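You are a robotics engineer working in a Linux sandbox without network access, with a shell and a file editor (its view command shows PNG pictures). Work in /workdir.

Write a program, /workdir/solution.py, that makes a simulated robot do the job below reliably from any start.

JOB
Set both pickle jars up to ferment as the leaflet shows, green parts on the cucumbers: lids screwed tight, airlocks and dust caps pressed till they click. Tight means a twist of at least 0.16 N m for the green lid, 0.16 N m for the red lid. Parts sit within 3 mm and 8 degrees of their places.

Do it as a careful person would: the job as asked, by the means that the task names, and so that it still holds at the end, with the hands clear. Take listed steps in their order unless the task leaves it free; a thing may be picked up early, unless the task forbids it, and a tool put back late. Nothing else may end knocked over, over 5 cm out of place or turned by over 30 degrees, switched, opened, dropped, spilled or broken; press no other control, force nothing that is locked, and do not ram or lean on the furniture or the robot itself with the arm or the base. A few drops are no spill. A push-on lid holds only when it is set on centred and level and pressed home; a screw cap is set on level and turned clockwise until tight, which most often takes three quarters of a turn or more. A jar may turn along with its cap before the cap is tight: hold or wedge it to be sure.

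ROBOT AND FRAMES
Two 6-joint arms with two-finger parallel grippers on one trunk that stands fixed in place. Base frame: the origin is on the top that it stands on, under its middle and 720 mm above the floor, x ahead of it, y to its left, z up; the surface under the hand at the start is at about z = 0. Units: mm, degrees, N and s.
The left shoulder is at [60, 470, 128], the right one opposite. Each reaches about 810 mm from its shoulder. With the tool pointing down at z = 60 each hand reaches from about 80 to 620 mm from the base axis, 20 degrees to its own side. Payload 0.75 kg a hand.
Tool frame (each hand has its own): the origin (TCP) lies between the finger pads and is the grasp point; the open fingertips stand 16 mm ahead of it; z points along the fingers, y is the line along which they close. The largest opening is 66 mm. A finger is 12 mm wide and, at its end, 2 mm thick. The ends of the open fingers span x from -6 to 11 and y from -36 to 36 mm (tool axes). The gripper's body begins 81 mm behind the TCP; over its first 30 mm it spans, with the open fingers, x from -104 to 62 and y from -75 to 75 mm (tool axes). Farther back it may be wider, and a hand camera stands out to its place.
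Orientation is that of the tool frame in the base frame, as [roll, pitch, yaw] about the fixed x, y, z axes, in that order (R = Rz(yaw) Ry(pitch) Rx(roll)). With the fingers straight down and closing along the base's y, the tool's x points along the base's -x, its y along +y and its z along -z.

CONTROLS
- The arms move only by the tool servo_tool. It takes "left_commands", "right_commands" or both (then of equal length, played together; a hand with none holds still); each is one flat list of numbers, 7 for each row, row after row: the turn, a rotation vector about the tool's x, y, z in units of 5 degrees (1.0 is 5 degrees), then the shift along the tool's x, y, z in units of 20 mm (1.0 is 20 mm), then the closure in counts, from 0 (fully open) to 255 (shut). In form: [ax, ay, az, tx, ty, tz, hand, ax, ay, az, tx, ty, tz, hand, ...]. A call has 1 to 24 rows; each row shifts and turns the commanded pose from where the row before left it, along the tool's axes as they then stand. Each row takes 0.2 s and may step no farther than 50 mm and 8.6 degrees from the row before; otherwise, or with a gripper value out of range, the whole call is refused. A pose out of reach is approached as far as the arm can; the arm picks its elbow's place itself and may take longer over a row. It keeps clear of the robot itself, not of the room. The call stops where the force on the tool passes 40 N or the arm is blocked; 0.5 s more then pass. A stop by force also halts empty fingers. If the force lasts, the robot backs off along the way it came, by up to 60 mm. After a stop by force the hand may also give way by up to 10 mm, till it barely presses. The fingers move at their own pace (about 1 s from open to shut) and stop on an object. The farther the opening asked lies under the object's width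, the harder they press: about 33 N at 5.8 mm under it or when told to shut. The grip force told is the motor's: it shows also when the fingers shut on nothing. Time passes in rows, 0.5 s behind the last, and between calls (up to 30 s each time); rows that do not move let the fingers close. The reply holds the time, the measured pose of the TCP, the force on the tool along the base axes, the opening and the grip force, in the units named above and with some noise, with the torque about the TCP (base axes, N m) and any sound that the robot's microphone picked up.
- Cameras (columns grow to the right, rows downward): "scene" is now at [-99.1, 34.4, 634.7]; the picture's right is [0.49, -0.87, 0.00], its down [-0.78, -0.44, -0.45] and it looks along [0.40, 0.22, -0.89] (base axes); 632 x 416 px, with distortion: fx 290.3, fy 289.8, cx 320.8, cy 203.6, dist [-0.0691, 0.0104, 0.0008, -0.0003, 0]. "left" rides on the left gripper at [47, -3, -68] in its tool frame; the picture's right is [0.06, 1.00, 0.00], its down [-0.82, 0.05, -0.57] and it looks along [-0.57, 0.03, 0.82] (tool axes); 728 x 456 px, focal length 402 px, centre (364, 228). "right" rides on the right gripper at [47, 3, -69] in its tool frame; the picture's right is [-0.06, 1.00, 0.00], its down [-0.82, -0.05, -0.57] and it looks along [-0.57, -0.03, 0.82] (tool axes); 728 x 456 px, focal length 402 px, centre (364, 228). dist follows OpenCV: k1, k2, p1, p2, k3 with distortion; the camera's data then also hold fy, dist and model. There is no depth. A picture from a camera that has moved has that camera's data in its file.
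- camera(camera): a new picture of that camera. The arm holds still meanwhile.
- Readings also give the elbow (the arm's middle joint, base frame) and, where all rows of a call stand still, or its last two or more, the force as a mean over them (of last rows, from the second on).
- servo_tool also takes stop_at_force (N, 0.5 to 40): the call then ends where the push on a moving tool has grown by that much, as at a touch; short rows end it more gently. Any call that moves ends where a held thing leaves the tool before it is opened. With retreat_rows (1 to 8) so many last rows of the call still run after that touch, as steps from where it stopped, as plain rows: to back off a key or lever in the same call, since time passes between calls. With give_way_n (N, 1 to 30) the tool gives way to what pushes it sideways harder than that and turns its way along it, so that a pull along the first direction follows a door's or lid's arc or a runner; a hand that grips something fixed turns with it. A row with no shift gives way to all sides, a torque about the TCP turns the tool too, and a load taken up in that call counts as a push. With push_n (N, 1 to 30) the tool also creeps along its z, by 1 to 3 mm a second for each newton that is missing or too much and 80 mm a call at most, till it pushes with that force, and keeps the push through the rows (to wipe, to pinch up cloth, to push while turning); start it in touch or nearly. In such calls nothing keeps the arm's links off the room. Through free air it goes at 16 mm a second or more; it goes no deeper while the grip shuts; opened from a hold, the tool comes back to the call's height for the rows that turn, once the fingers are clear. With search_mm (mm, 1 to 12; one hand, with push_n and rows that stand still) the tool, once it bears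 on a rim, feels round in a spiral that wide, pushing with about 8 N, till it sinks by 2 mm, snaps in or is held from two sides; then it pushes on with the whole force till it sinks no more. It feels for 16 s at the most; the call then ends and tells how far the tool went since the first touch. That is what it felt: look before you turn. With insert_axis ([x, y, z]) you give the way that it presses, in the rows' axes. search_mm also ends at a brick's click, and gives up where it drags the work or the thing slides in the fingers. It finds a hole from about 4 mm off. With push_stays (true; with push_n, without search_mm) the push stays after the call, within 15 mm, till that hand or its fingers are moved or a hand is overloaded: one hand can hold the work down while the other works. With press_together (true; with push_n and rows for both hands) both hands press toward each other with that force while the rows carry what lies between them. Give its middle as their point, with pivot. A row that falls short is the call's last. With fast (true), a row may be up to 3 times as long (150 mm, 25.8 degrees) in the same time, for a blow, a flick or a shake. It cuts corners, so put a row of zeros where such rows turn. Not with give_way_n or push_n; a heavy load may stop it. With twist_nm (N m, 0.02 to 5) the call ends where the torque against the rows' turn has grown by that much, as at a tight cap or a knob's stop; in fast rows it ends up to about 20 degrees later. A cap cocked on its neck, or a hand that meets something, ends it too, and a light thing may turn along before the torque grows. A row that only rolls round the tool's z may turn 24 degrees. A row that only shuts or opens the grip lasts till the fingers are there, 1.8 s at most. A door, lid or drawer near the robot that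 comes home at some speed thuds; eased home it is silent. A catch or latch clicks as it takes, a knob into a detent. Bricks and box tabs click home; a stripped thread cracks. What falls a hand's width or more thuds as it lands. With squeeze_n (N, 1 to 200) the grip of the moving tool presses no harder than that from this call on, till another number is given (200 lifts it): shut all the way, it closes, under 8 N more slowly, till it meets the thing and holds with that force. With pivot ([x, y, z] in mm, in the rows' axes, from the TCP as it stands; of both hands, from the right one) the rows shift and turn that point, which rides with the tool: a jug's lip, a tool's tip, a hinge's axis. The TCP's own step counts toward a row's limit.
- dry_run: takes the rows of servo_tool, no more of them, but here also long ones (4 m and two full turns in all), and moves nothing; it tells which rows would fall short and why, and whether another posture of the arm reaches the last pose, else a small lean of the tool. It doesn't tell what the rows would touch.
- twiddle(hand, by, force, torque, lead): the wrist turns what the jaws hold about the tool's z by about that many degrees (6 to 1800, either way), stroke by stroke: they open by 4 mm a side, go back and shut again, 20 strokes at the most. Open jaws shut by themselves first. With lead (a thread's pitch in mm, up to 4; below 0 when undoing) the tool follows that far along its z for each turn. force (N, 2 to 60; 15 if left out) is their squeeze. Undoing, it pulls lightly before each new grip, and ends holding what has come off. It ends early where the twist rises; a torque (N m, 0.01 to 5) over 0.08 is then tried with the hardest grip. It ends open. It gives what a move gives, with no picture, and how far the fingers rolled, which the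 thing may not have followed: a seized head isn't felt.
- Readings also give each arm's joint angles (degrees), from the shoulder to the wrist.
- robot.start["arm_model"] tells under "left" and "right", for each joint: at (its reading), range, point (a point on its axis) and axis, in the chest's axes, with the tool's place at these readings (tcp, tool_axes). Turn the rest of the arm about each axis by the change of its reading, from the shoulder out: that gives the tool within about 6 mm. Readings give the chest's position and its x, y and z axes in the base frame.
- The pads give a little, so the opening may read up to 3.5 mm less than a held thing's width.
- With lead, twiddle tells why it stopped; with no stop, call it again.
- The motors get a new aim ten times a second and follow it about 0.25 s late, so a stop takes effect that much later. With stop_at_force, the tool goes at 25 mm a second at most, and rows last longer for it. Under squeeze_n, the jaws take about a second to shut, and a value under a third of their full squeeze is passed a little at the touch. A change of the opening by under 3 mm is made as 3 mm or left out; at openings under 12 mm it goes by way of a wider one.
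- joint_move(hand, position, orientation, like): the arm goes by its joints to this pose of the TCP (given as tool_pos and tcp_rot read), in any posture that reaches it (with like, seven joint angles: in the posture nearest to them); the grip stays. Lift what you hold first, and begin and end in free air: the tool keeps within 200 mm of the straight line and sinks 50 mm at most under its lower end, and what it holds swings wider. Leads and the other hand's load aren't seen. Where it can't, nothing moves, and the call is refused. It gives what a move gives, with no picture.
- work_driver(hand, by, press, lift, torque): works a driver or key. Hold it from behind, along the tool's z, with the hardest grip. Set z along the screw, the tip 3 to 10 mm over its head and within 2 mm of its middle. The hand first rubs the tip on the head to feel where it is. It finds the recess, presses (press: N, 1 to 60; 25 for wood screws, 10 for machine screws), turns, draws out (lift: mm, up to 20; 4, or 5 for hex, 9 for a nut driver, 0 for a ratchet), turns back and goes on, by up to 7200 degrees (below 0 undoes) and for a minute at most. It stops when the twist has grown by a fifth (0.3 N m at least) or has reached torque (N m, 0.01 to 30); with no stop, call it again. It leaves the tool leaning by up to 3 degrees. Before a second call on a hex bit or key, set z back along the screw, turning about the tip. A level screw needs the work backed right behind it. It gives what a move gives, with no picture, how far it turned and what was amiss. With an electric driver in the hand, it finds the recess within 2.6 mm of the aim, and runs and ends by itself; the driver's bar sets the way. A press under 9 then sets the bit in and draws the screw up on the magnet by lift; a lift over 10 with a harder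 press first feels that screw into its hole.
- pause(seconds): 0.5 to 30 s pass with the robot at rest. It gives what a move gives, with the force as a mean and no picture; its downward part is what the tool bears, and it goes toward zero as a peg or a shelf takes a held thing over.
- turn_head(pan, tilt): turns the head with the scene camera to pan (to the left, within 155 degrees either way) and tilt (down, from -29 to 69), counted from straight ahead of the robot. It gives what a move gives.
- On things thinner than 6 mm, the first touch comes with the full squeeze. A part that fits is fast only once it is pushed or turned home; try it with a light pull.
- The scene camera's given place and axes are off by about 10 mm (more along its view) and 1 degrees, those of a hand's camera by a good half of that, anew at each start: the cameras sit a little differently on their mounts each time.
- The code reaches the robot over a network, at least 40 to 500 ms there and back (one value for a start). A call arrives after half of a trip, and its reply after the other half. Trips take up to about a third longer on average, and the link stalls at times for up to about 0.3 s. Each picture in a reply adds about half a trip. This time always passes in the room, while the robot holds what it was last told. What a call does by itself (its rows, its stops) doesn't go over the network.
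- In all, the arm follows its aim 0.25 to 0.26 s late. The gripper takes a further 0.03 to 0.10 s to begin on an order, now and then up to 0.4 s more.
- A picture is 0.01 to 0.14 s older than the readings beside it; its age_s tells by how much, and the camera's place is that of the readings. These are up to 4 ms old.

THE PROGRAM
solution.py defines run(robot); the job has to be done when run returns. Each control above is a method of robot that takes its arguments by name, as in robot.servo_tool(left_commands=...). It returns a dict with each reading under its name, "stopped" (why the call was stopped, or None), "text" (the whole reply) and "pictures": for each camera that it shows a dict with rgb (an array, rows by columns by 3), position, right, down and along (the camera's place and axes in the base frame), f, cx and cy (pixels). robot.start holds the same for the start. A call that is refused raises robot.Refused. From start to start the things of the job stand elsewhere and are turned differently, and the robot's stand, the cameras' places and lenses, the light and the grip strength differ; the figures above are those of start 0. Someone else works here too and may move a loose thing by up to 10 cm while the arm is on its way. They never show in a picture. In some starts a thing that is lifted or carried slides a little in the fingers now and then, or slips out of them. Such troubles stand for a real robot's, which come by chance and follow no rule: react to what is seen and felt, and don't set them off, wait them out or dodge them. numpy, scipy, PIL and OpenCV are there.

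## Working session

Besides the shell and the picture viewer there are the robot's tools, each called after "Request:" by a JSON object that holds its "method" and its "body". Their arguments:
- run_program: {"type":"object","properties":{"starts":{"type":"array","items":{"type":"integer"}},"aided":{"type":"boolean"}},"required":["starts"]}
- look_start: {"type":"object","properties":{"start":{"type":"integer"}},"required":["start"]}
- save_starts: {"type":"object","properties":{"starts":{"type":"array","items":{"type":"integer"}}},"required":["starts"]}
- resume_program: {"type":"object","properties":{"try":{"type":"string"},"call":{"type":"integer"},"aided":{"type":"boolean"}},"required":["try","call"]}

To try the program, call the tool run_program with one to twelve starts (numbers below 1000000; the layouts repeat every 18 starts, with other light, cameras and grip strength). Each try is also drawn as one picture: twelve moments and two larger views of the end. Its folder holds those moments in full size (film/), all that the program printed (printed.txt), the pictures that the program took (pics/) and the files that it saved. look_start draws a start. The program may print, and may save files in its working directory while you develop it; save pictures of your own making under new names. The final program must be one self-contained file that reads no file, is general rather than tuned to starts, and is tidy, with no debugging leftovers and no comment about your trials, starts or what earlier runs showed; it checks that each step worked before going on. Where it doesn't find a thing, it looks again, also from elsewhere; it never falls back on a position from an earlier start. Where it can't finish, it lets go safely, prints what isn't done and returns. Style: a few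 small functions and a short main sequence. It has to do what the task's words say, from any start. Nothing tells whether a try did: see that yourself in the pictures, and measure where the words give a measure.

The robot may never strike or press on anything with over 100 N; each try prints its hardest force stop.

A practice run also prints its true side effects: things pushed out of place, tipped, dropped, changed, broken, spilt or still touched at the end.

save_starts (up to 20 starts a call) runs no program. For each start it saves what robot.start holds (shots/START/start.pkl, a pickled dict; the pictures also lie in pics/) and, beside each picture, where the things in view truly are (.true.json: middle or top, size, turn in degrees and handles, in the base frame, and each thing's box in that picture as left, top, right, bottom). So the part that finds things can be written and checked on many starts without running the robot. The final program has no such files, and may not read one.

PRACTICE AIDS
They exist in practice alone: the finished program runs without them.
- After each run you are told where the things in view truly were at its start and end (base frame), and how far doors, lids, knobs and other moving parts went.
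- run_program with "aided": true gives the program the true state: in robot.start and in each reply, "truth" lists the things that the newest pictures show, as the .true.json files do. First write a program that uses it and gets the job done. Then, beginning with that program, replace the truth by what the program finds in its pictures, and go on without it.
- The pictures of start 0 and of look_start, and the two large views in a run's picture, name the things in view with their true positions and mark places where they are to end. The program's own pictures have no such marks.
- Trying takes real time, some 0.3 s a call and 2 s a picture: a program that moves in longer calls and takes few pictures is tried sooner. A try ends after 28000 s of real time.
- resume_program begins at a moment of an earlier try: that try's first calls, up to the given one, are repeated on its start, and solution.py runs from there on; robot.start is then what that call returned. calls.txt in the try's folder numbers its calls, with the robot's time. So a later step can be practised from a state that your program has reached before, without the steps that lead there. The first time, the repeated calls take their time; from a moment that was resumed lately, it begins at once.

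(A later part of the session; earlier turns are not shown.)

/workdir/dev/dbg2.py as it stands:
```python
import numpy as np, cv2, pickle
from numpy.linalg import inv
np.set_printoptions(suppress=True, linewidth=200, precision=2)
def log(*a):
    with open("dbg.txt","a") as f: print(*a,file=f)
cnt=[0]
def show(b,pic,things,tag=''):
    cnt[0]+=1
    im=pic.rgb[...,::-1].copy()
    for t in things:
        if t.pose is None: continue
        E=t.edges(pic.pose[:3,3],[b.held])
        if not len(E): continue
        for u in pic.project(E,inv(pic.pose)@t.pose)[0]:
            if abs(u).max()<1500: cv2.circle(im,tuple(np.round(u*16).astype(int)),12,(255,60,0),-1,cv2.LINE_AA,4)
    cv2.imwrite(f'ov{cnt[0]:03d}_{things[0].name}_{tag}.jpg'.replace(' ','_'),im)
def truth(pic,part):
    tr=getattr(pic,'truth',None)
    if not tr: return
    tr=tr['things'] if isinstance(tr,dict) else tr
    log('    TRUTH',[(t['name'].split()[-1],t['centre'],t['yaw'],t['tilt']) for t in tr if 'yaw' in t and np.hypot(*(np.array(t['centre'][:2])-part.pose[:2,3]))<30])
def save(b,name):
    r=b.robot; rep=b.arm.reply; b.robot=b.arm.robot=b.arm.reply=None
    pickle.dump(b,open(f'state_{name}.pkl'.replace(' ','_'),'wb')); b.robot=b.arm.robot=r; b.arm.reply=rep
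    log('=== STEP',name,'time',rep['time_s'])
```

```bash
cd /workdir; ls; cat solution.py; wc -l dev/*.py
```

```text
dev
pics
runs
shots
solution.py
start0
import sys; sys.path.insert(0,'/workdir/dev')
import dbg2
from core import *
    17 dev/a1.py
    13 dev/a2.py
    30 dev/a3.py
    25 dev/a4.py
    30 dev/a5.py
    37 dev/a6.py
     9 dev/a7.py
   972 dev/core.py
   501 dev/core_old.py
    43 dev/dbg.py
    25 dev/dbg2.py
    38 dev/det.py
    64 dev/exp.py
    47 dev/lib.py
    13 dev/mont.py
    10 dev/t1.py
    22 dev/t2.py
     7 dev/t3.py
   138 dev/vis.py
  2041 total
```

```bash
cd /workdir; sed -n 1,420p dev/core.py
```

```text
from collections import namedtuple

import cv2
import numpy as np
from numpy.linalg import inv, norm
from scipy.spatial.transform import Rotation

# ---------------------------------------------------------------- geometry (mm, degrees, 4 x 4 poses)

def frame(shift=(0, 0, 0), turn=(0, 0, 0)):
    pose = np.eye(4)
    pose[:3, :3] = cv2.Rodrigues(np.radians(np.array(turn, float)))[0]
    pose[:3, 3] = shift
    return pose


def nudge(x):
    return frame(x[:3], x[3:6])


def wrap(angle, period=360):
    return (angle + period / 2) % period - period / 2


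def from_axes(origin, axes):
    return frame(origin, Rotation.from_matrix(np.transpose(axes)).as_rotvec(degrees=True))


def turn_of(pose):
    return Rotation.from_matrix(pose[:3, :3]).as_rotvec(degrees=True)


def gap(goal, pose):
    """The shift and turn, along the base axes, that lead from pose to goal."""
    return np.r_[goal[:3, 3] - pose[:3, 3], turn_of(goal @ inv(pose))]


def carry(pose, points):
    return np.asarray(points) @ pose[:3, :3].T + pose[:3, 3]


def raised(pose, height):
    return frame((0, 0, height)) @ pose


def pointing(at, heading, lean=0, roll=0):
    """The tool at a point, fingers down and leaning toward the heading that its camera looks along."""
    return frame(at, (0, 0, heading)) @ frame(turn=(0, 180 - lean, 0)) @ frame(turn=(roll, 0, 0))


# ---------------------------------------------------------------- shapes: edge rows are point, tangent, near side only

def line(a, b, count):
    along = np.subtract(b, a)
    points = a + np.linspace(0.05, 0.95, count)[:, None] * along
    return np.c_[points, np.tile(along / norm(along), (count, 1)), np.zeros(count)]


def rim(z, half, corner=None, count=60, near=False, y=0):
    """A level rectangle with round corners; without a corner radius, a circle."""
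    half = np.broadcast_to(half, 2)
    corner = half[0] if corner is None else corner
    angle = np.radians(np.arange(0.5, 361))
    outward = np.c_[np.cos(angle), np.sin(angle)]
    path = np.sign(outward) * (half - corner) + corner * outward
    length = np.r_[0, np.cumsum(norm(np.diff(path, axis=0), axis=1))]
    at = (np.arange(count) + 0.5) * length[-1] / count
    x1, y1, x2, y2 = (np.interp(at + ahead, length, path[:, k]) for ahead in (0, 0.01) for k in (0, 1))
    step, flat = np.hypot(x2 - x1, y2 - y1), np.zeros(count)
    return np.c_[x1, y1 + y, flat + z, (x2 - x1) / step, (y2 - y1) / step, flat, flat + near]


BOARD_TOP, BOARD_HALF, STAND_TOP, STAND_HALF, POCKET_Y = 12, (110, 355), 30, (46, 100), 55
TIGHT = 0.16
# The parts in the leaflet's order. Width and height at which the fingertips take one; what it goes onto; the heights on
# that of the rim, of its seat and of its home once screwed or pressed; height and radius of a face that shows its colour.
Spec = namedtuple("Spec", "width grip base entry seat home face")
PARTS = dict(jar=Spec(58, 69, "stand", 30, 10, 10, (81, 20)),
             weight=Spec(13, 12.5, "jar", 105.5, 80.5, 80.5, (10, 17)),
             lid=Spec(58, 3.5, "jar", 105.5, 97.5, 92, (17, 26)),
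             airlock=Spec(33, 57, "lid", 23, 14.5, 13.5, (70, 3)),
             float=Spec(21, 29.5, "airlock", 78, 38, 38, (34, 8)),
             cap=Spec(40, 2.5, "airlock", 78, 71, 70, (11.4, 17)))
# Shares of red, green and blue in a face's colour, beyond those in the board's.
SHADES = {"green": (-0.12, 0.13, -0.01), "red": (0.13, -0.1, -0.03), "white": (-0.04, -0.01, 0.05),
          "green jar": (0, 0.07, -0.07), "red jar": (0.04, -0.09, 0.05)}
SEARCH_ORDER = ["jar", "cap", "lid", "weight", "airlock", "float"]
TIP = np.array([3.5, 0, 15.3])      # between the fingertips, in the tool's frame
ARM_FOOT = (80, 190)                # radius and top
LEANS = (0, 10, -10, 17, -17, 25, -25, 33, 42)
EDGES = dict(
    board=np.r_[rim(0, BOARD_HALF, 0.1, 260)],
    stand=np.r_[rim(STAND_TOP, STAND_HALF, 0.1, 120), rim(0, STAND_HALF, 0.1, 60, True),
                rim(STAND_TOP, 30.45, 0.1, y=POCKET_Y), rim(STAND_TOP, 30.45, 0.1, y=-POCKET_Y)],
    jar=np.r_[rim(105.5, 25.5), rim(105.5, 22.5), rim(81, 26.2, 10.4, 80), rim(65, 29.2, 11.5, 80, True),
              rim(49.5, 29.1, 11.5, 80, True)],
    weight=np.r_[rim(10, 19.9), rim(0.5, 20, near=True), rim(22.3, 6.8, count=24)],
    lid=np.r_[rim(17, 29.25, count=90), rim(23, 10, count=40), rim(0, 29.2, near=True)],
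    airlock=np.r_[rim(78, 17), rim(78, 13.9), rim(32, 17.1, near=True), rim(28, 17, near=True)],
    float=np.r_[rim(34.3, 10.7), rim(0.5, 10.8, count=40, near=True)],
    cap=np.r_[rim(11.4, 20.3, count=80), rim(0.3, 20.4, near=True)])
# Cylinders (radius, foot, top): those whose sides show as edges, and those that a part fills.
WALLS = dict(airlock=[(17, 32, 78)], float=[(10.9, 1, 33)])
BULK = dict(board=[], stand=[(56, 0, STAND_TOP, y) for y in (-65, 0, 65)], jar=[(35, 0, 89), (25.5, 89, 105.5)], weight=[(20, 0, 10), (7, 10, 23)],
            lid=[(29.3, 0, 17), (10, 17, 23)], airlock=[(8.3, 0, 28), (17, 28, 78)], float=[(11, 0, 34.3)],
            cap=[(20.4, 0, 11.4)])
# One finger's outline as the hand camera sees it: tool x, distance from its pad's plane, tool z.
FINGER_EDGES = [((7, -0.06, 14.63), (-1, -0.12, 14.45), 12), ((-1.83, 0.16, 12), (-18.86, 4.95, -35), 30),
                ((9.15, 2.96, 13), (14.24, 13.74, -12), 30)]
FINGER_SHADOW = [(-22.5, 6, -45), (-1, 0, 14.5), (8.7, 0, 14.7), (8.8, 2.3, 14.7), (17.5, 21, -29), (19, 110, -29),
                 (-22.5, 110, -45)]


def finger_points(points, side, opening):
    return (np.array(points) + (0, opening / 2, 0)) * (1, side, 1)


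def finger_edges(opening):
    return np.concatenate([line(*finger_points((a, b), side, opening), count)
                           for a, b, count in FINGER_EDGES for side in (-1, 1)])


def blocked(points, eye, cylinder, margin):
    """Which of the points an upright cylinder at the origin hides from the eye."""
    radius, foot, top, y = (*cylinder, 0)[:4]
    ray, points = eye - points, points - (0, y, 0)
    ends = (np.array([[foot - margin], [top + margin]]) - points[:, 2]) / (ray[:, 2] + 1e-9)
    first, last = np.maximum(ends.min(0), 0), np.minimum(ends.max(0), 1)
    nearest = np.clip(-(points[:, :2] * ray[:, :2]).sum(1) / ((ray[:, :2] ** 2).sum(1) + 1e-9), first, last)
    return (first < last) & (norm(points[:, :2] + nearest[:, None] * ray[:, :2], axis=1) < radius + margin)


class Thing:
    def __init__(self, kind, colour="", pose=None):
        self.kind, self.colour, self.pose = kind, colour, pose
        self.name = f"{colour} {kind}".strip()

    def edges(self, eye, others=(), pose=None):
        """Its edges that can be seen from the eye, in its own frame."""
        pose = self.pose if pose is None else pose
        own_eye = carry(inv(pose), eye)
        edges = EDGES[self.kind]
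        facing = np.cross(own_eye - edges[:, :3], edges[:, 3:6])[:, 2]
        edges = edges[(edges[:, 6] == 0) | (facing > 0.05 * abs(own_eye[2]))]
        for radius, foot, top in WALLS.get(self.kind, ()):
            if norm(own_eye[:2]) > 1.3 * radius:
                for side in (-1, 1):
                    angle = np.arctan2(own_eye[1], own_eye[0]) + side * np.arccos(radius / norm(own_eye[:2]))
                    x, y = radius * np.cos(angle), radius * np.sin(angle)
                    edges = np.r_[edges, line((x, y, foot), (x, y, top), 16)]
        if self.kind in ("weight", "lid"):
            edges = edges[~blocked(edges[:, :3], own_eye, BULK[self.kind][1], -0.4)]
        for other in others:
            if other not in (self, None):
                for cylinder in BULK[other.kind]:
                    points = carry(inv(other.pose) @ pose, edges[:, :3])
                    edges = edges[~blocked(points, carry(inv(other.pose), eye), cylinder, 1)]
        return edges


# ---------------------------------------------------------------- pictures

class Picture:
    def __init__(self, data):
        self.rgb = data["rgb"]
        self.image = cv2.GaussianBlur(self.rgb.astype(np.float32), (0, 0), 0.8)
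        self.pose = from_axes(data["position"], [data["right"], data["down"], data["along"]])
        self.focal = np.array([data["f"], data.get("fy", data["f"])])
        self.centre = np.array([data["cx"], data["cy"]]) - 0.5
        self.radial = data.get("dist", (0, 0))[:2]
        self.free = np.zeros(self.rgb.shape[:2], np.uint8)
        self.free[2:-2, 2:-2] = 1

    def pixels(self, points):
        """Where points, given in the camera's frame, show."""
        flat = np.clip(points[..., :2] / np.maximum(points[..., 2:], 1), -1.8, 1.8)
        square = (flat ** 2).sum(-1, keepdims=True)
        return self.centre + self.focal * flat * (1 + square * (self.radial[0] + square * self.radial[1]))

    def sample(self, image, pixels):
        maps = pixels.astype(np.float32).reshape(len(pixels), -1, 2)
        values = cv2.remap(image, maps, None, cv2.INTER_LINEAR)
        return values.reshape(pixels.shape[:-1] + image.shape[2:])

    def mask_fingers(self, mount, opening):
        for side in (-1, 1):
            points = carry(inv(mount), finger_points(FINGER_SHADOW, side, opening))
            corners = (self.centre + self.focal * points[:, :2] / points[:, 2:]).astype(np.int32)
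            cv2.fillPoly(self.free, [corners], 0)
            cv2.polylines(self.free, [corners], True, 0, 9)

    def project(self, edges, view):
        """Pixels and picture normals of edges; view is their frame in the camera's."""
        at = self.pixels(carry(view, edges[:, :3]))
        along = self.pixels(carry(view, edges[:, :3] + 0.1 * edges[:, 3:6])) - at
        return at, along[:, ::-1] * (1, -1) / (norm(along, axis=1, keepdims=True) + 1e-9)

    def snap(self, edges, view, reach):
        """The picture's edges within reach (pixels) of these: their pixels, normals and weights."""
        at, normal = self.project(edges, view)
        steps = np.arange(-reach - 1, reach + 1.1, 0.5)
        spots = at[:, None] + steps[:, None] * normal[:, None]
        along = 1.5 * normal[:, None, ::-1] * (1, -1)
        colour = sum(self.sample(self.image, spots + k * along) for k in (-1, 0, 1)) / 3
        slope = norm(colour[:, 2:] - colour[:, :-2], axis=2)
        before, here, after, steps = slope[:, :-2], slope[:, 1:-1], slope[:, 2:], steps[2:-2]
        merit = ((here > before) & (here >= after)) * np.minimum(here, 25) * np.exp(-1.4 * (steps / reach) ** 2)
        merit *= self.sample(self.free, spots[:, 2:-2])
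        best = np.arange(len(at)), merit.argmax(1)
        shift = steps[best[1]] + 0.25 * (before - after)[best] / np.minimum((before - 2 * here + after)[best], -1e-6)
        weight = np.clip((here[best] - 2.5) / 7, 0, 1) * (merit[best] > 0) * self.sample(self.free, at)
        return at + shift[:, None] * normal, normal, weight

    def support(self, edges, views, slack):
        """For each view, how well the picture shows an edge within slack (pixels) of each of these, 0 to 1."""
        smooth = cv2.GaussianBlur(self.image, (0, 0), 0.5 * slack)
        points = np.einsum("vij,nj->vni", views[:, :3], np.c_[edges[:, :3], np.ones(len(edges))])
        at = self.pixels(points)
        along = self.pixels(points + 0.1 * np.einsum("vij,nj->vni", views[:, :3, :3], edges[:, 3:6])) - at
        along *= slack / (norm(along, axis=2, keepdims=True) + 1e-9)
        across, along = (norm(self.sample(smooth, at + d) - self.sample(smooth, at - d), axis=2)
                         for d in (along[..., ::-1] * (1, -1), along))
        free = self.sample(cv2.erode(self.free, np.ones((2 * int(slack) + 3,) * 2)), at)
        return np.maximum(across - along, 0) / (across + 15) * free


def fit(sights, views_of, spread, reaches=(6, 4, 3, 2, 2), start=0):
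    """Finds the numbers x, zero but for their spread, at which views_of(x) lays the edges of each
    (picture, edges) sight on the picture's own. Gives them and, for each sight, the share of edges that match."""
    spread = np.array(spread, float)
    x = np.zeros(len(spread)) + start
    used = [k for k, (_, edges) in enumerate(sights) if len(edges)]

    def misses(numbers):
        views = views_of(numbers)
        return np.concatenate([((sights[k][0].pixels(carry(views[k], sights[k][1][:, :3])) - at) * normal).sum(1)
                               for k, (at, normal, _) in zip(used, snaps)])

    for reach in reaches if used else ():
        views = views_of(x)
        snaps = [sights[k][0].snap(sights[k][1], views[k], reach) for k in used]
        miss, step = misses(x), np.zeros(len(x))
        slopes = np.stack([(misses(x + 1e-3 * unit) - miss) / 1e-3 for unit in np.eye(len(x))], 1)
        for _ in range(5):
            weight = np.concatenate([snap[2] for snap in snaps]) / (1 + (4 * (miss + slopes @ step) / reach) ** 2) ** 2
            step = -np.linalg.solve(slopes.T @ (slopes * weight[:, None]) + np.diag(spread ** -2),
                                    slopes.T @ (weight * miss) + x / spread ** 2)
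        x = x + step
    return x, [matched(picture, edges, view) for (picture, edges), view in zip(sights, views_of(x))]


def matched(picture, edges, view):
    if not len(edges):
        return 0
    at = picture.project(edges, view)[0]
    found, _, weight = picture.snap(edges, view, 2)
    return ((weight > 0.05) & (norm(found - at, axis=1) < 1)).sum() / max(picture.sample(picture.free, at).sum(), 25)


def grid(*axes):
    return np.stack(np.meshgrid(*axes, indexing="ij"), -1).reshape(-1, len(axes))


def span(half, step):
    return np.arange(-half, half + step / 2, step)


class Plan:
    """Pictures laid flat on level planes above a grid of places, to search all of these at once."""

    def __init__(self, pictures, places):
        self.pictures, self.places, self.layers = pictures, places, {}
        self.step = norm(places[1, 0, :2] - places[0, 0, :2])

    def layer(self, z):
        """At this height over each place: how the edges run (two numbers), and the shares of red, green and blue."""
        if z not in self.layers:
            total = 0
            for picture in self.pictures:
                points = carry(inv(picture.pose), self.places + (0, 0, z))
                pixels = picture.pixels(points)
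                blur = 0.4 * self.step * picture.focal[0] / np.median(norm(points, axis=2))
                colour = picture.sample(cv2.GaussianBlur(picture.image, (0, 0), blur), pixels)
                free = cv2.erode(picture.sample(picture.free, pixels), np.ones((3, 3)))
                dx, dy = np.gradient(colour, axis=(0, 1))
                power = (dx * dx + dy * dy).sum(2) + 25
                total = total + free[..., None] * np.dstack([
                    (dy * dy - dx * dx).sum(2) / power, -2 * (dx * dy).sum(2) / power,
                    (colour + 5) / (colour + 5).sum(2, keepdims=True), np.ones_like(power)])
            self.layers[z] = (total[..., :5] / (total[..., 5:] + [0.5, 0.5, 1e-6, 1e-6, 1e-6])).astype(np.float32)
        return self.layers[z]

    def outline(self, kind, turn):
        """For each place, how well the pictures show the upper edges of such a thing standing there."""
        edges, score = EDGES[kind][EDGES[kind][:, 6] == 0], 0
        points, tangents = (carry(frame(turn=(0, 0, turn)), edges[:, k:k + 3]) for k in (0, 3))
        cells = np.round(points[:, :2] / self.step).astype(int)
        half, angle = abs(cells).max(0), 2 * np.arctan2(tangents[:, 1], tangents[:, 0])
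        for z in set(edges[:, 2]):
            for k, wave in enumerate((np.cos(angle), np.sin(angle))):
                kernel = np.zeros(2 * half + 1, np.float32)
                np.add.at(kernel, tuple((cells + half).T), wave * (edges[:, 2] == z) / len(edges))
                score = score + cv2.filter2D(self.layer(z)[..., k], -1, kernel, borderType=cv2.BORDER_CONSTANT)
        return score

    def best(self, kind, turns, weight=1):
        """The likeliest pose of such a thing, and its score."""
        scores = np.array([self.outline(kind, turn) * weight for turn in turns])
        k, i, j = np.unravel_index(scores.argmax(), scores.shape)
        return frame(self.places[i, j], (0, 0, turns[k])), scores.max()

    def likeness(self, z, radius, ground, shade):
        """For each place, how well a disc at this height differs from the ground's colour by the shade, 0 to 1."""
        size = 2 * int(radius / self.step) + 1
        disc = cv2.getStructuringElement(cv2.MORPH_ELLIPSE, (size, size))
        shares = cv2.filter2D(self.layer(z)[..., 2:], -1, disc / disc.sum())
        seen = shares / (shares.sum(2, keepdims=True) + 1e-6) - ground
        return np.maximum(2 * seen @ shade / ((seen ** 2).sum(2) + norm(shade) ** 2), 0)


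def patch(centre, half, step):
    x, y = span(half[0], step), span(half[1], step)
    return (centre + grid(x, y, [0])).reshape(len(x), len(y), 3)


# ---------------------------------------------------------------- the arm

class Failed(Exception):
    """A step that did not work."""


class Arm:
    """The left arm. Poses are true ones: the readings, corrected by what its camera has found out."""
    JOINTS = [0, 1, 3, 4, 5, 6]
    STIFFNESS = np.array([6, 6, 4.5, 2.2, 2.2, 1])              # N m for a degree of lag
    FRICTION = np.array([0.17, 0.45, 0.42, 0.18, 0.2, 0.25])    # degrees of lag at which a joint slips
    REACH = 596                                                 # from the shoulder to the wrist

    def __init__(self, robot):
        self.robot = robot
        model, chest = robot.start["arm_model"]["left"], np.array(robot.start["chest position"])
        self.home, self.limits, points, axes = (np.array(model[key])[self.JOINTS] for key in ("at", "range", "point", "axis"))
        self.points, self.axes = points + chest, axes / norm(axes, axis=1, keepdims=True)
        self.home_tool = from_axes(model["tcp"] + chest, model["tool_axes"])
        self.shoulder, self.wrist = self.points[1], carry(inv(self.home_tool), self.points[4])
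        self.offsets, self.closure, self.sounds = np.zeros(6), 0, ""
        self.read(robot.start)
        self.mount = self.read_mount = inv(self.chain(self.angles)[0]) @ Picture(robot.start["pictures"]["left"]).pose
        self.anchor()

    def chain(self, angles):
        """The tool's pose at these joint angles, and its change for a degree of each."""
        pose, points, axes = np.eye(4), [], []
        for point, axis, angle in zip(self.points, self.axes, angles - self.home):
            points.append(carry(pose, point))
            axes.append(pose[:3, :3] @ axis)
            pose = pose @ frame(point, axis * angle) @ frame(-point)
        pose = pose @ self.home_tool
        return pose, np.c_[np.radians(np.cross(axes, pose[:3, 3] - points)), axes].T

    def solve(self, pose, angles):
        """Joint angles near the given ones that bring the tool to the pose."""
        for _ in range(60):
            now, slopes = self.chain(angles)
            step = np.linalg.lstsq(slopes, gap(pose, now), rcond=None)[0]
            angles = angles + step / max(1, abs(step).max() / 20)
            if abs(step).max() < 1e-3:
                return np.r_[angles[:5], wrap(angles[5])]
        raise Failed("a pose is out of reach")

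    def read(self, reply):
        turn = Rotation.from_euler("xyz", reply["left_tcp_rot"], degrees=True).as_rotvec(degrees=True)
        self.angles = self.solve(frame(reply["left_tool_pos"], turn), np.array(reply["left_joint angles"])[self.JOINTS])
        self.opening, self.twist = reply["left_width"], reply["left_ft_torque"][2]
        self.push = reply.get("left_mean force", reply["left_ft_force"])[2]
        self.sounds += reply.get("heard", "")
        self.reply = reply  # DEBUG
        if "heard" in reply: log("      HEARD", reply["heard"])  # DEBUG

    def anchor(self):
        """Makes the commanded pose a known one; for free air."""
        self.aim = self.angles + self.sag(self.angles)
        pose = self.chain(self.aim)[0]
        self.read(self.robot.joint_move(
            hand="left", position=pose[:3, 3].tolist(), like=np.insert(self.aim, 2, 0).tolist(),
            orientation=Rotation.from_matrix(pose[:3, :3]).as_euler("xyz", degrees=True).tolist()))

    @property
    def pose(self):
        return self.chain(self.angles + self.offsets)[0]

    def angles_for(self, pose):
        return self.solve(pose, self.angles + self.offsets) - self.offsets

    def sag(self, angles):
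        """Degrees by which each joint trails its aim under the arm's own weight."""
        reach = norm((carry(self.chain(angles)[0], self.wrist) - self.shoulder)[:2])
        return np.array([0, 0.6 - 0.0036 * reach, -0.5, 0, 0, 0])

    def bearing(self, point):
        x, y = point[:2] - self.shoulder[:2]
        return np.degrees(np.arctan2(y, x))

    def headroom(self, pose):
        """How far the tool could rise from this pose; below zero where it is out of reach."""
        x, y, z = carry(pose, self.wrist) - self.shoulder
        room = self.REACH ** 2 - x * x - y * y
        return np.sqrt(room) - z if room > 0 else -self.REACH

    def reaches(self, pose):
        return self.headroom(pose) > 0 and (abs(self.angles_for(pose) - self.limits.mean(1)) < np.ptp(self.limits, axis=1) / 2 - 6).all()

    def send(self, aims, pace=30, rest=0):
        """Takes the commanded pose through those of these joint angles, on straight lines at pace mm a row."""
        rows = []
        for aim in aims:
            start, end = self.chain(self.aim)[0], self.chain(aim)[0]
            turn, shift = turn_of(inv(start) @ end), end[:3, 3] - start[:3, 3]
            count = int(max(norm(shift) / pace, norm(turn) / 8.3)) + 1
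            rows += [[*turn / count / 5, *shift @ (start @ frame(turn=turn * k / count))[:3, :3] / count / 20, self.closure]
```

```bash
cd /workdir; sed -n 420,700p dev/core.py
```

```text
            rows += [[*turn / count / 5, *shift @ (start @ frame(turn=turn * k / count))[:3, :3] / count / 20, self.closure]
                     for k in range(count)]
            self.aim = aim
        rows += [[0] * 6 + [self.closure]] * rest
        for first in range(0, len(rows), 24):
            reply = self.robot.servo_tool(left_commands=np.ravel(rows[first:first + 24]).tolist())
            self.read(reply)
            if reply["stopped"] or "out of reach" in reply["text"]:
                log("      STOP", reply["stopped"], reply["text"][-400:])  # DEBUG
                self.anchor()
                raise Failed(reply["stopped"] or "a pose is out of reach")

    def move(self, goal, pace=30, rest=0, force=0):
        """Moves straight to a goal nearby, aiming past it by what friction and weight hold each joint back,
        and by what it takes to push straight down with that force."""
        wanted = self.angles_for(goal)
        way = np.sign(wanted - self.angles) * (abs(wanted - self.angles) > 0.05)
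        lag = np.clip(self.aim - self.angles - self.sag(self.angles), -self.FRICTION - 0.2, self.FRICTION + 0.2)
        lag = np.where(way, way * (0.5 * np.maximum(way * lag, 0.6 * self.FRICTION) + 0.45 * self.FRICTION), lag)
        if force:
            torques = -force * np.degrees(self.chain(wanted)[1][2]) / 1000
            lag = torques / self.STIFFNESS + np.clip(torques, -self.FRICTION, self.FRICTION)
        self.send([wanted + self.sag(wanted) + lag], pace, rest)

    def settle(self, goal, within, tip=(0, 0, 0)):
        """Moves until the tip, a point in the tool's frame, is at its place."""
        for tries in range(9):
            miss = gap(goal @ frame(tip), self.pose @ frame(tip))
            if max(norm(miss[:2]), abs(miss[2]) / 2, norm(miss[3:]) - 0.4) < within * (1 + tries / 10):
                break
            self.move(goal, 10)
        log("   settle", tries, miss.round(2))  # DEBUG

    def path(self, goal):
        """Joint angles and poses on the way to the goal by which the joints turn evenly."""
        start, end = self.angles + self.offsets, self.angles_for(goal) + self.offsets
        steps = np.linspace(start, end, int((abs(end - start) / [4, 4, 4, 7, 7, 7]).max()) + 2)
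        return [(angles, self.chain(angles)[0]) for angles in steps]

    def travel(self, goal, level):
        """Goes up to the level, as far as the arm reaches, across, and down to the goal."""
        aims = []
        for angles, pose in self.path(goal):
            angles = self.solve(raised(pose, min(max(level - pose[2, 3], 0), self.headroom(pose))), angles)
            aims.append(angles - self.offsets + self.sag(angles))
        self.send(aims, 40)
        self.move(goal)

    def grip(self, opening):
        self.closure = round(255 * (1 - min(opening, 66) / 66))
        self.send([], rest=2)

    def picture(self):
        reply = self.robot.camera(camera="left")
        self.sounds += reply.get("heard", "")
        picture = Picture(reply["pictures"]["left"])
        self.angles = picture.angles = self.solve(picture.pose @ inv(self.read_mount), self.angles)
        picture.pose = self.pose @ self.mount
        picture.mask_fingers(self.mount, self.opening)
        picture.truth = reply.get("truth")  # DEBUG
        return picture


# ---------------------------------------------------------------- looking

# Views of the stand that tell the joints' offsets apart: heading from the arm's bearing, lean, roll, camera height.
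CALIBRATION_VIEWS = [(30, 0, 0, 320), (-50, 10, 8, 290), (-50, -12, -8, 260), (40, 15, -8, 250), (100, -10, 8, 280)]
# Rounds of views of the board (place along it, heading from the arm's bearing), and the stances to try (height, lean).
SURVEY_VIEWS = [[(-240, -10), (-240, 40), (0, 50), (240, 15), (240, 80)], [(120, -60), (0, 0), (-120, 45), (-320, 20), (320, -40), (120, 100)]]
SURVEY_STANCES = [(420, -10), (420, 5), (350, -10), (350, 5), (320, 15), (300, 25), (350, -25)]
MATCH = 0.5                         # the share of a thing's edges that has to show
FLAT = (2, 2, 0.3, 0.01, 0.01, 2)   # how far a fit may move a thing that stands on the board
HAND_BODY = np.r_[grid(np.linspace(-104, 62, 9), span(75, 25), [-81]), grid([66], span(24, 24), [-54])]


class Bench:
    """What is known of the things, and the ways to find out more."""

    def __init__(self, robot):
        self.robot, self.arm = robot, Arm(robot)
        self.board, self.stand = Thing("board"), Thing("stand")
        self.parts = [Thing(kind, colour) for kind in PARTS for colour in ("green", "red")]
        self.placed, self.held, self.in_hand, self.taken_at = [], None, None, None

    def viewpoint(self, point, height, heading, lean=0, roll=0):
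        """The tool's pose at which its camera, that high above the point, sees it just over the fingers."""
        camera = pointing((0, 0, 0), heading, lean, roll) @ self.arm.mount
        ray = camera[:3, :3] @ (0, -0.3, 1)
        return frame(point + ray * height / ray[2] - camera[:3, 3]) @ camera @ inv(self.arm.mount)

    def find_stand(self, scene):
        """Finds the stand and the board under it in a picture of the scene camera."""
        middle = (330, 100, BOARD_TOP)
        for thing, half, step, turn in ((self.stand, (300, 600), 3, 4), (self.board, (450, 600), 5, 1.5)):
            thing.pose = Plan([scene], patch(middle, half, step)).best(thing.kind, span(90, turn))[0]
            middle = thing.pose[:3, 3]
            match = self.measure(thing, [scene], shifts(10, 2, turn=2), (3, 3, 0.01, 0.01, 0.01, 2))
            if match < 0.4:
                raise Failed(f"the {thing.name} is not to be seen")

    def calibrate(self):
        """Finds the joints' offsets and the camera's mount from pictures of the stand, the board and the fingers."""
        arm, fixed, sights = self.arm, [self.stand, self.board], []
        guesses, pictures, x = [thing.pose for thing in fixed], [], np.zeros(18)

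        def views_of(x):
            arm.offsets, arm.mount = np.r_[0, x[:5]], mount @ nudge(x[5:11])
            for thing, guess, (dx, dy, turn) in zip(fixed, guesses, x[11:17].reshape(2, 3)):
                thing.pose = guess @ frame((dx, dy, x[17]), (0, 0, turn))
            for picture, slack in zip(pictures, x[18:].reshape(-1, 6)):
                picture.pose = arm.chain(picture.angles + arm.offsets)[0] @ arm.mount @ nudge(slack)
            return [inv(arm.mount)] + [inv(picture.pose) @ thing.pose for picture in pictures for thing in fixed]

        for heading, lean, roll, height in CALIBRATION_VIEWS:
            middle = carry(self.stand.pose, (0, 0, STAND_TOP))
            arm.travel(self.viewpoint(middle, height, arm.bearing(middle) + heading, lean, roll), 0)
            if not pictures:
                sights.append(self.find_fingers())
                mount = arm.mount
            pictures.append(arm.picture())
            new = [(pictures[-1], thing.edges(pictures[-1].pose[:3, 3], fixed)) for thing in fixed]
            x = np.r_[x, self.register(new, fixed, 8 if len(pictures) < 3 else 3)]
            sights += new
            spread = [1, 1, 3, 3, 3] + [1] * 3 + [0.5] * 3 + [20, 20, 3] * 2 + [0.5] + ([0.4] * 3 + [0.07] * 3) * len(pictures)
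            x, matches = fit(sights, views_of, spread, (5, 8, 5, 3, 2), x)
            log("calib", x[:18].round(2), np.round(matches, 2))  # DEBUG
        log("slacks", abs(x[18:].reshape(-1, 6)).max(0).round(2))  # DEBUG
        if np.median(matches) < 0.5 or abs(x[18:]).max() > 1.5:
            raise Failed("the hand's camera could not be calibrated")
        return pictures

    def register(self, sights, things, wide):
        """The shift and turn of a picture's camera at which the things' edges fall on the picture's."""
        picture = sights[0][0]
        trials = np.array([frame((0, 0, z), turn) for *turn, z in grid(span(wide, 0.5), span(wide, 0.5), span(6, 1.5), span(10, 10))])
        views = [inv(picture.pose) @ thing.pose for thing in things]
        score = sum(picture.support(edges[::4], inv(trials) @ view, 3).sum(1) for view, (_, edges) in zip(views, sights))
        best = trials[score.argmax()]
        x, _ = fit(sights, lambda x: [inv(best @ nudge(x)) @ view for view in views], [10] * 3 + [3] * 3, (8, 6, 4, 3))
        return gap(best @ nudge(x), np.eye(4))

    def find_fingers(self):
        """Finds where the camera sits on the hand."""
        arm, picture, edges = self.arm, self.arm.picture(), finger_edges(self.arm.opening)
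        picture.free[2:-2, 2:-2] = 1
        trials = np.array([inv(arm.mount @ frame(shift)) for shift in grid(span(18, 1), span(18, 1), span(18, 3))])
        view = trials[picture.support(edges, trials, 5).mean(1).argmax()]
        x, match = fit([(picture, edges)], lambda x: [nudge(x) @ view], [4] * 3 + [1] * 3, (12, 8, 5, 3, 2))
        arm.mount = inv(nudge(x) @ view)
        log("mount", gap(inv(arm.read_mount) @ arm.mount, np.eye(4)).round(2), match)  # DEBUG
        return picture, edges

    def measure(self, thing, pictures, trials, spread):
        """Corrects a thing's pose: the best of the trial changes, then a fit. Gives the share of its edges that match."""
        def sights(pose):
            return [(picture, thing.edges(picture.pose[:3, 3], [self.held], pose)) for picture in pictures]

        trials = thing.pose @ trials
        score = sum(picture.support(edges, inv(picture.pose) @ trials, 2).sum(1) for picture, edges in sights(thing.pose))
        best = trials[score.argmax()]
        x, matches = fit(sights(best), lambda x: [inv(picture.pose) @ best @ nudge(x) for picture in pictures], spread)
        log("   measure", thing.name, gap(best @ nudge(x), thing.pose).round(2), np.round(matches, 2))  # DEBUG
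        thing.pose = best @ nudge(x)
        return max(matches)

    def survey(self, pictures=()):
        """Finds the stand and all loose parts; where one is missing, looks again from other sides."""
        pictures, middle = list(pictures), self.board.pose
        for views in SURVEY_VIEWS:
            for along, heading in views:
                point = carry(middle, (0, along, 0))
                poses = (self.viewpoint(point, height, self.arm.bearing(point) + heading, lean) for height, lean in SURVEY_STANCES)
                pose = next((pose for pose in poses if self.arm.reaches(pose) and self.clearance(raised(pose, -60)) > 0), None)
                if pose is not None:
                    self.go(pose)
                    pictures.append(self.arm.picture())
            if self.find_parts(pictures):
                return

    def find_parts(self, pictures):
        corners = carry(self.board.pose, EDGES["board"][:, :3])
        places = patch(self.board.pose[:3, 3], np.ptp(corners, axis=0)[:2] / 2 + 110, 2)
        on_board = (abs(carry(inv(self.board.pose), places)[..., :2]) < BOARD_HALF).all(2)
        places[..., 2] -= BOARD_TOP * ~on_board
        plan, old = Plan(pictures, places), self.stand.pose
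        if self.measure(self.stand, pictures, shifts(4, 2, turn=2), FLAT) < MATCH:
            self.stand.pose = plan.best("stand", turn_of(old)[2] + span(45, 3))[0]
            self.measure(self.stand, pictures, shifts(4, 2, turn=2), FLAT)
        for part in self.placed:
            part.pose = self.stand.pose @ inv(old) @ part.pose
        free = (abs(carry(inv(self.stand.pose), places)[..., :2]) > np.add(STAND_HALF, 8)).any(2)
        wood = np.median(plan.layer(0)[on_board][:, 2:], axis=0)
        loose = sorted((part for part in self.parts if part not in self.placed), key=lambda part: SEARCH_ORDER.index(part.kind))
        for part in loose:
            part.pose = None
        for part in loose:
            likeness = plan.likeness(*PARTS[part.kind].face, wood, SHADES.get(part.name, SHADES.get(part.colour if part.kind in ("lid", "airlock", "cap") else "white")))
            part.pose, score = plan.best(part.kind, span(45, 6) if part.kind == "jar" else [0], likeness * free)
            match = self.measure(part, pictures, shifts(2, 1), FLAT)
            log("FOUND", part.name, part.pose[:3, 3].round(1), turn_of(part.pose)[2].round(), round(score, 2), round(match, 2))  # DEBUG
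            if score < 0.22 or match < MATCH:
                part.pose = None
            else:
                free &= norm(places[..., :2] - part.pose[:2, 3], axis=2) > max(size[0] for size in BULK[part.kind]) + 6
        for first, second in zip(loose, loose[1:]):
            if first.kind == second.kind in ("weight", "float") and first.pose is not None and second.pose is not None:
                first.pose, second.pose = sorted((first.pose, second.pose), key=lambda pose: -carry(inv(self.stand.pose), pose[:3, 3])[1])
        return all(part.pose is not None for part in loose)

    def read_labels(self, pictures):
        """Turns the stand's frame so that the pocket with the green label lies along its y."""
        greener = 0
        for picture in pictures:
            view = inv(picture.pose) @ self.stand.pose
            side = np.sign(inv(view)[0, 3]) * STAND_HALF[0]
            pixels = picture.pixels(carry(view, grid([side], [POCKET_Y, -POCKET_Y], span(6, 2) + STAND_TOP / 2)
                                          + span(20, 2)[:, None, None] * (0, 1, 0))).reshape(21, 2, -1, 2).swapaxes(0, 1)
            if abs(inv(view)[0, 3]) > 2 * abs(side) and picture.sample(picture.free, pixels).all():
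                red, green, _ = picture.sample(picture.image, pixels).mean((1, 2)).T
                greener += (green - red) @ (1, -1)
        log("labels", greener)  # DEBUG
        if abs(greener) < 20:
            raise Failed("the stand's labels are not to be seen")
        if greener < 0:
            self.stand.pose = self.stand.pose @ frame(turn=(0, 0, 180))

    def hand_points(self):
        """Points on the underside of the hand and of what it holds, in the tool's frame."""
        up = np.array([0, 12, 25, 45, 70])
        fingers = [np.c_[x, side * (self.arm.opening / 2 + 2.2 + 0.43 * up), TIP[2] - up]
                   for x in (-1 - 0.36 * up, 8.5 + 0.22 * up) for side in (-1, 1)]
        held = [carry(self.in_hand, rim(foot, radius, count=12)[:, :3]) for radius, foot, _ in BULK[self.held.kind]] if self.held else []
        return np.concatenate(fingers + held + [HAND_BODY])

    def obstacles(self, but=()):
        """Upright cylinders in the hand's way: x, y, radius, top."""
        things = [thing for thing in [self.stand] + self.parts if thing.pose is not None and thing not in (self.held, *but)]
        return np.array([(*self.arm.shoulder[:2], *ARM_FOOT)] + [
            (*carry(thing.pose, (0, y, 0))[:2], radius, thing.pose[2, 3] + top)
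            for thing in things for radius, _, top, y in ((*size, 0)[:4] for size in BULK[thing.kind])])

    def clearance(self, pose, but=()):
        points, (x, y, radius, top) = carry(pose, self.hand_points())[..., None], self.obstacles(but).T
        return np.maximum(np.hypot(points[:, 0] - x, points[:, 1] - y) - radius, points[:, 2] - top).min()

    def choose(self, options, rise, but=()):
        """Of (cost, pose) options, a cheap pose that leaves room around the hand and can be left upward."""
        rated = [(cost - 3 * min(room, 10), k) for k, (cost, pose) in enumerate(options) if (room := self.clearance(pose, but)) > 0]
        for _, k in sorted(rated):
            if self.arm.reaches(raised(options[k][1], rise)) and self.arm.reaches(options[k][1]):
                return options[k][1]
        raise Failed("the hand finds no way to get there")

    def go(self, goal):
        """Takes the hand to the goal, over whatever stands near its way."""
        level, points, (x, y, radius, top) = 0, self.hand_points(), self.obstacles().T
        for _, pose in self.arm.path(goal):
            at = carry(pose, points)[..., None]
            ground = np.where(np.hypot(at[:, 0] - x, at[:, 1] - y) < radius + 25, top, BOARD_TOP)
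            level = max(level, pose[2, 3] + (ground + 12 - at[:, 2]).max())
        self.arm.travel(goal, level)

    def see_held(self):
        """Finds how the held part lies in the fingers now."""
        arm, part = self.arm, self.held
        picture = arm.picture()
        if abs(arm.opening - PARTS[part.kind].width) > 4:
            self.held = None
            raise Failed(f"the {part.name} is not in the fingers")
        grip = inv(self.in_hand) @ frame(TIP)
        slides = np.array([grip @ frame((x, 0, z), (0, pitch, 0)) @ inv(grip) for x, z, pitch in grid(span(4, 1), span(9, 1.5), span(12, 3))])
        for trials, enough in ((np.eye(4)[None], 0.6), (slides, 0.4)):
            part.pose = arm.pose @ self.in_hand
            if self.measure(part, [picture], trials, (2, 2, 2, 1, 1, 1)) > enough:
                self.in_hand = inv(arm.pose) @ part.pose
                log("   in hand", self.in_hand[:3, 3].round(2), np.degrees(self.in_hand[:3, 2]).round(1), arm.opening)  # DEBUG
                show(self, picture, [part], "held")  # DEBUG
                return picture
        show(self, picture, [part], "heldbad")  # DEBUG
        raise Failed(f"the {part.name} lies askew in the fingers")
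```

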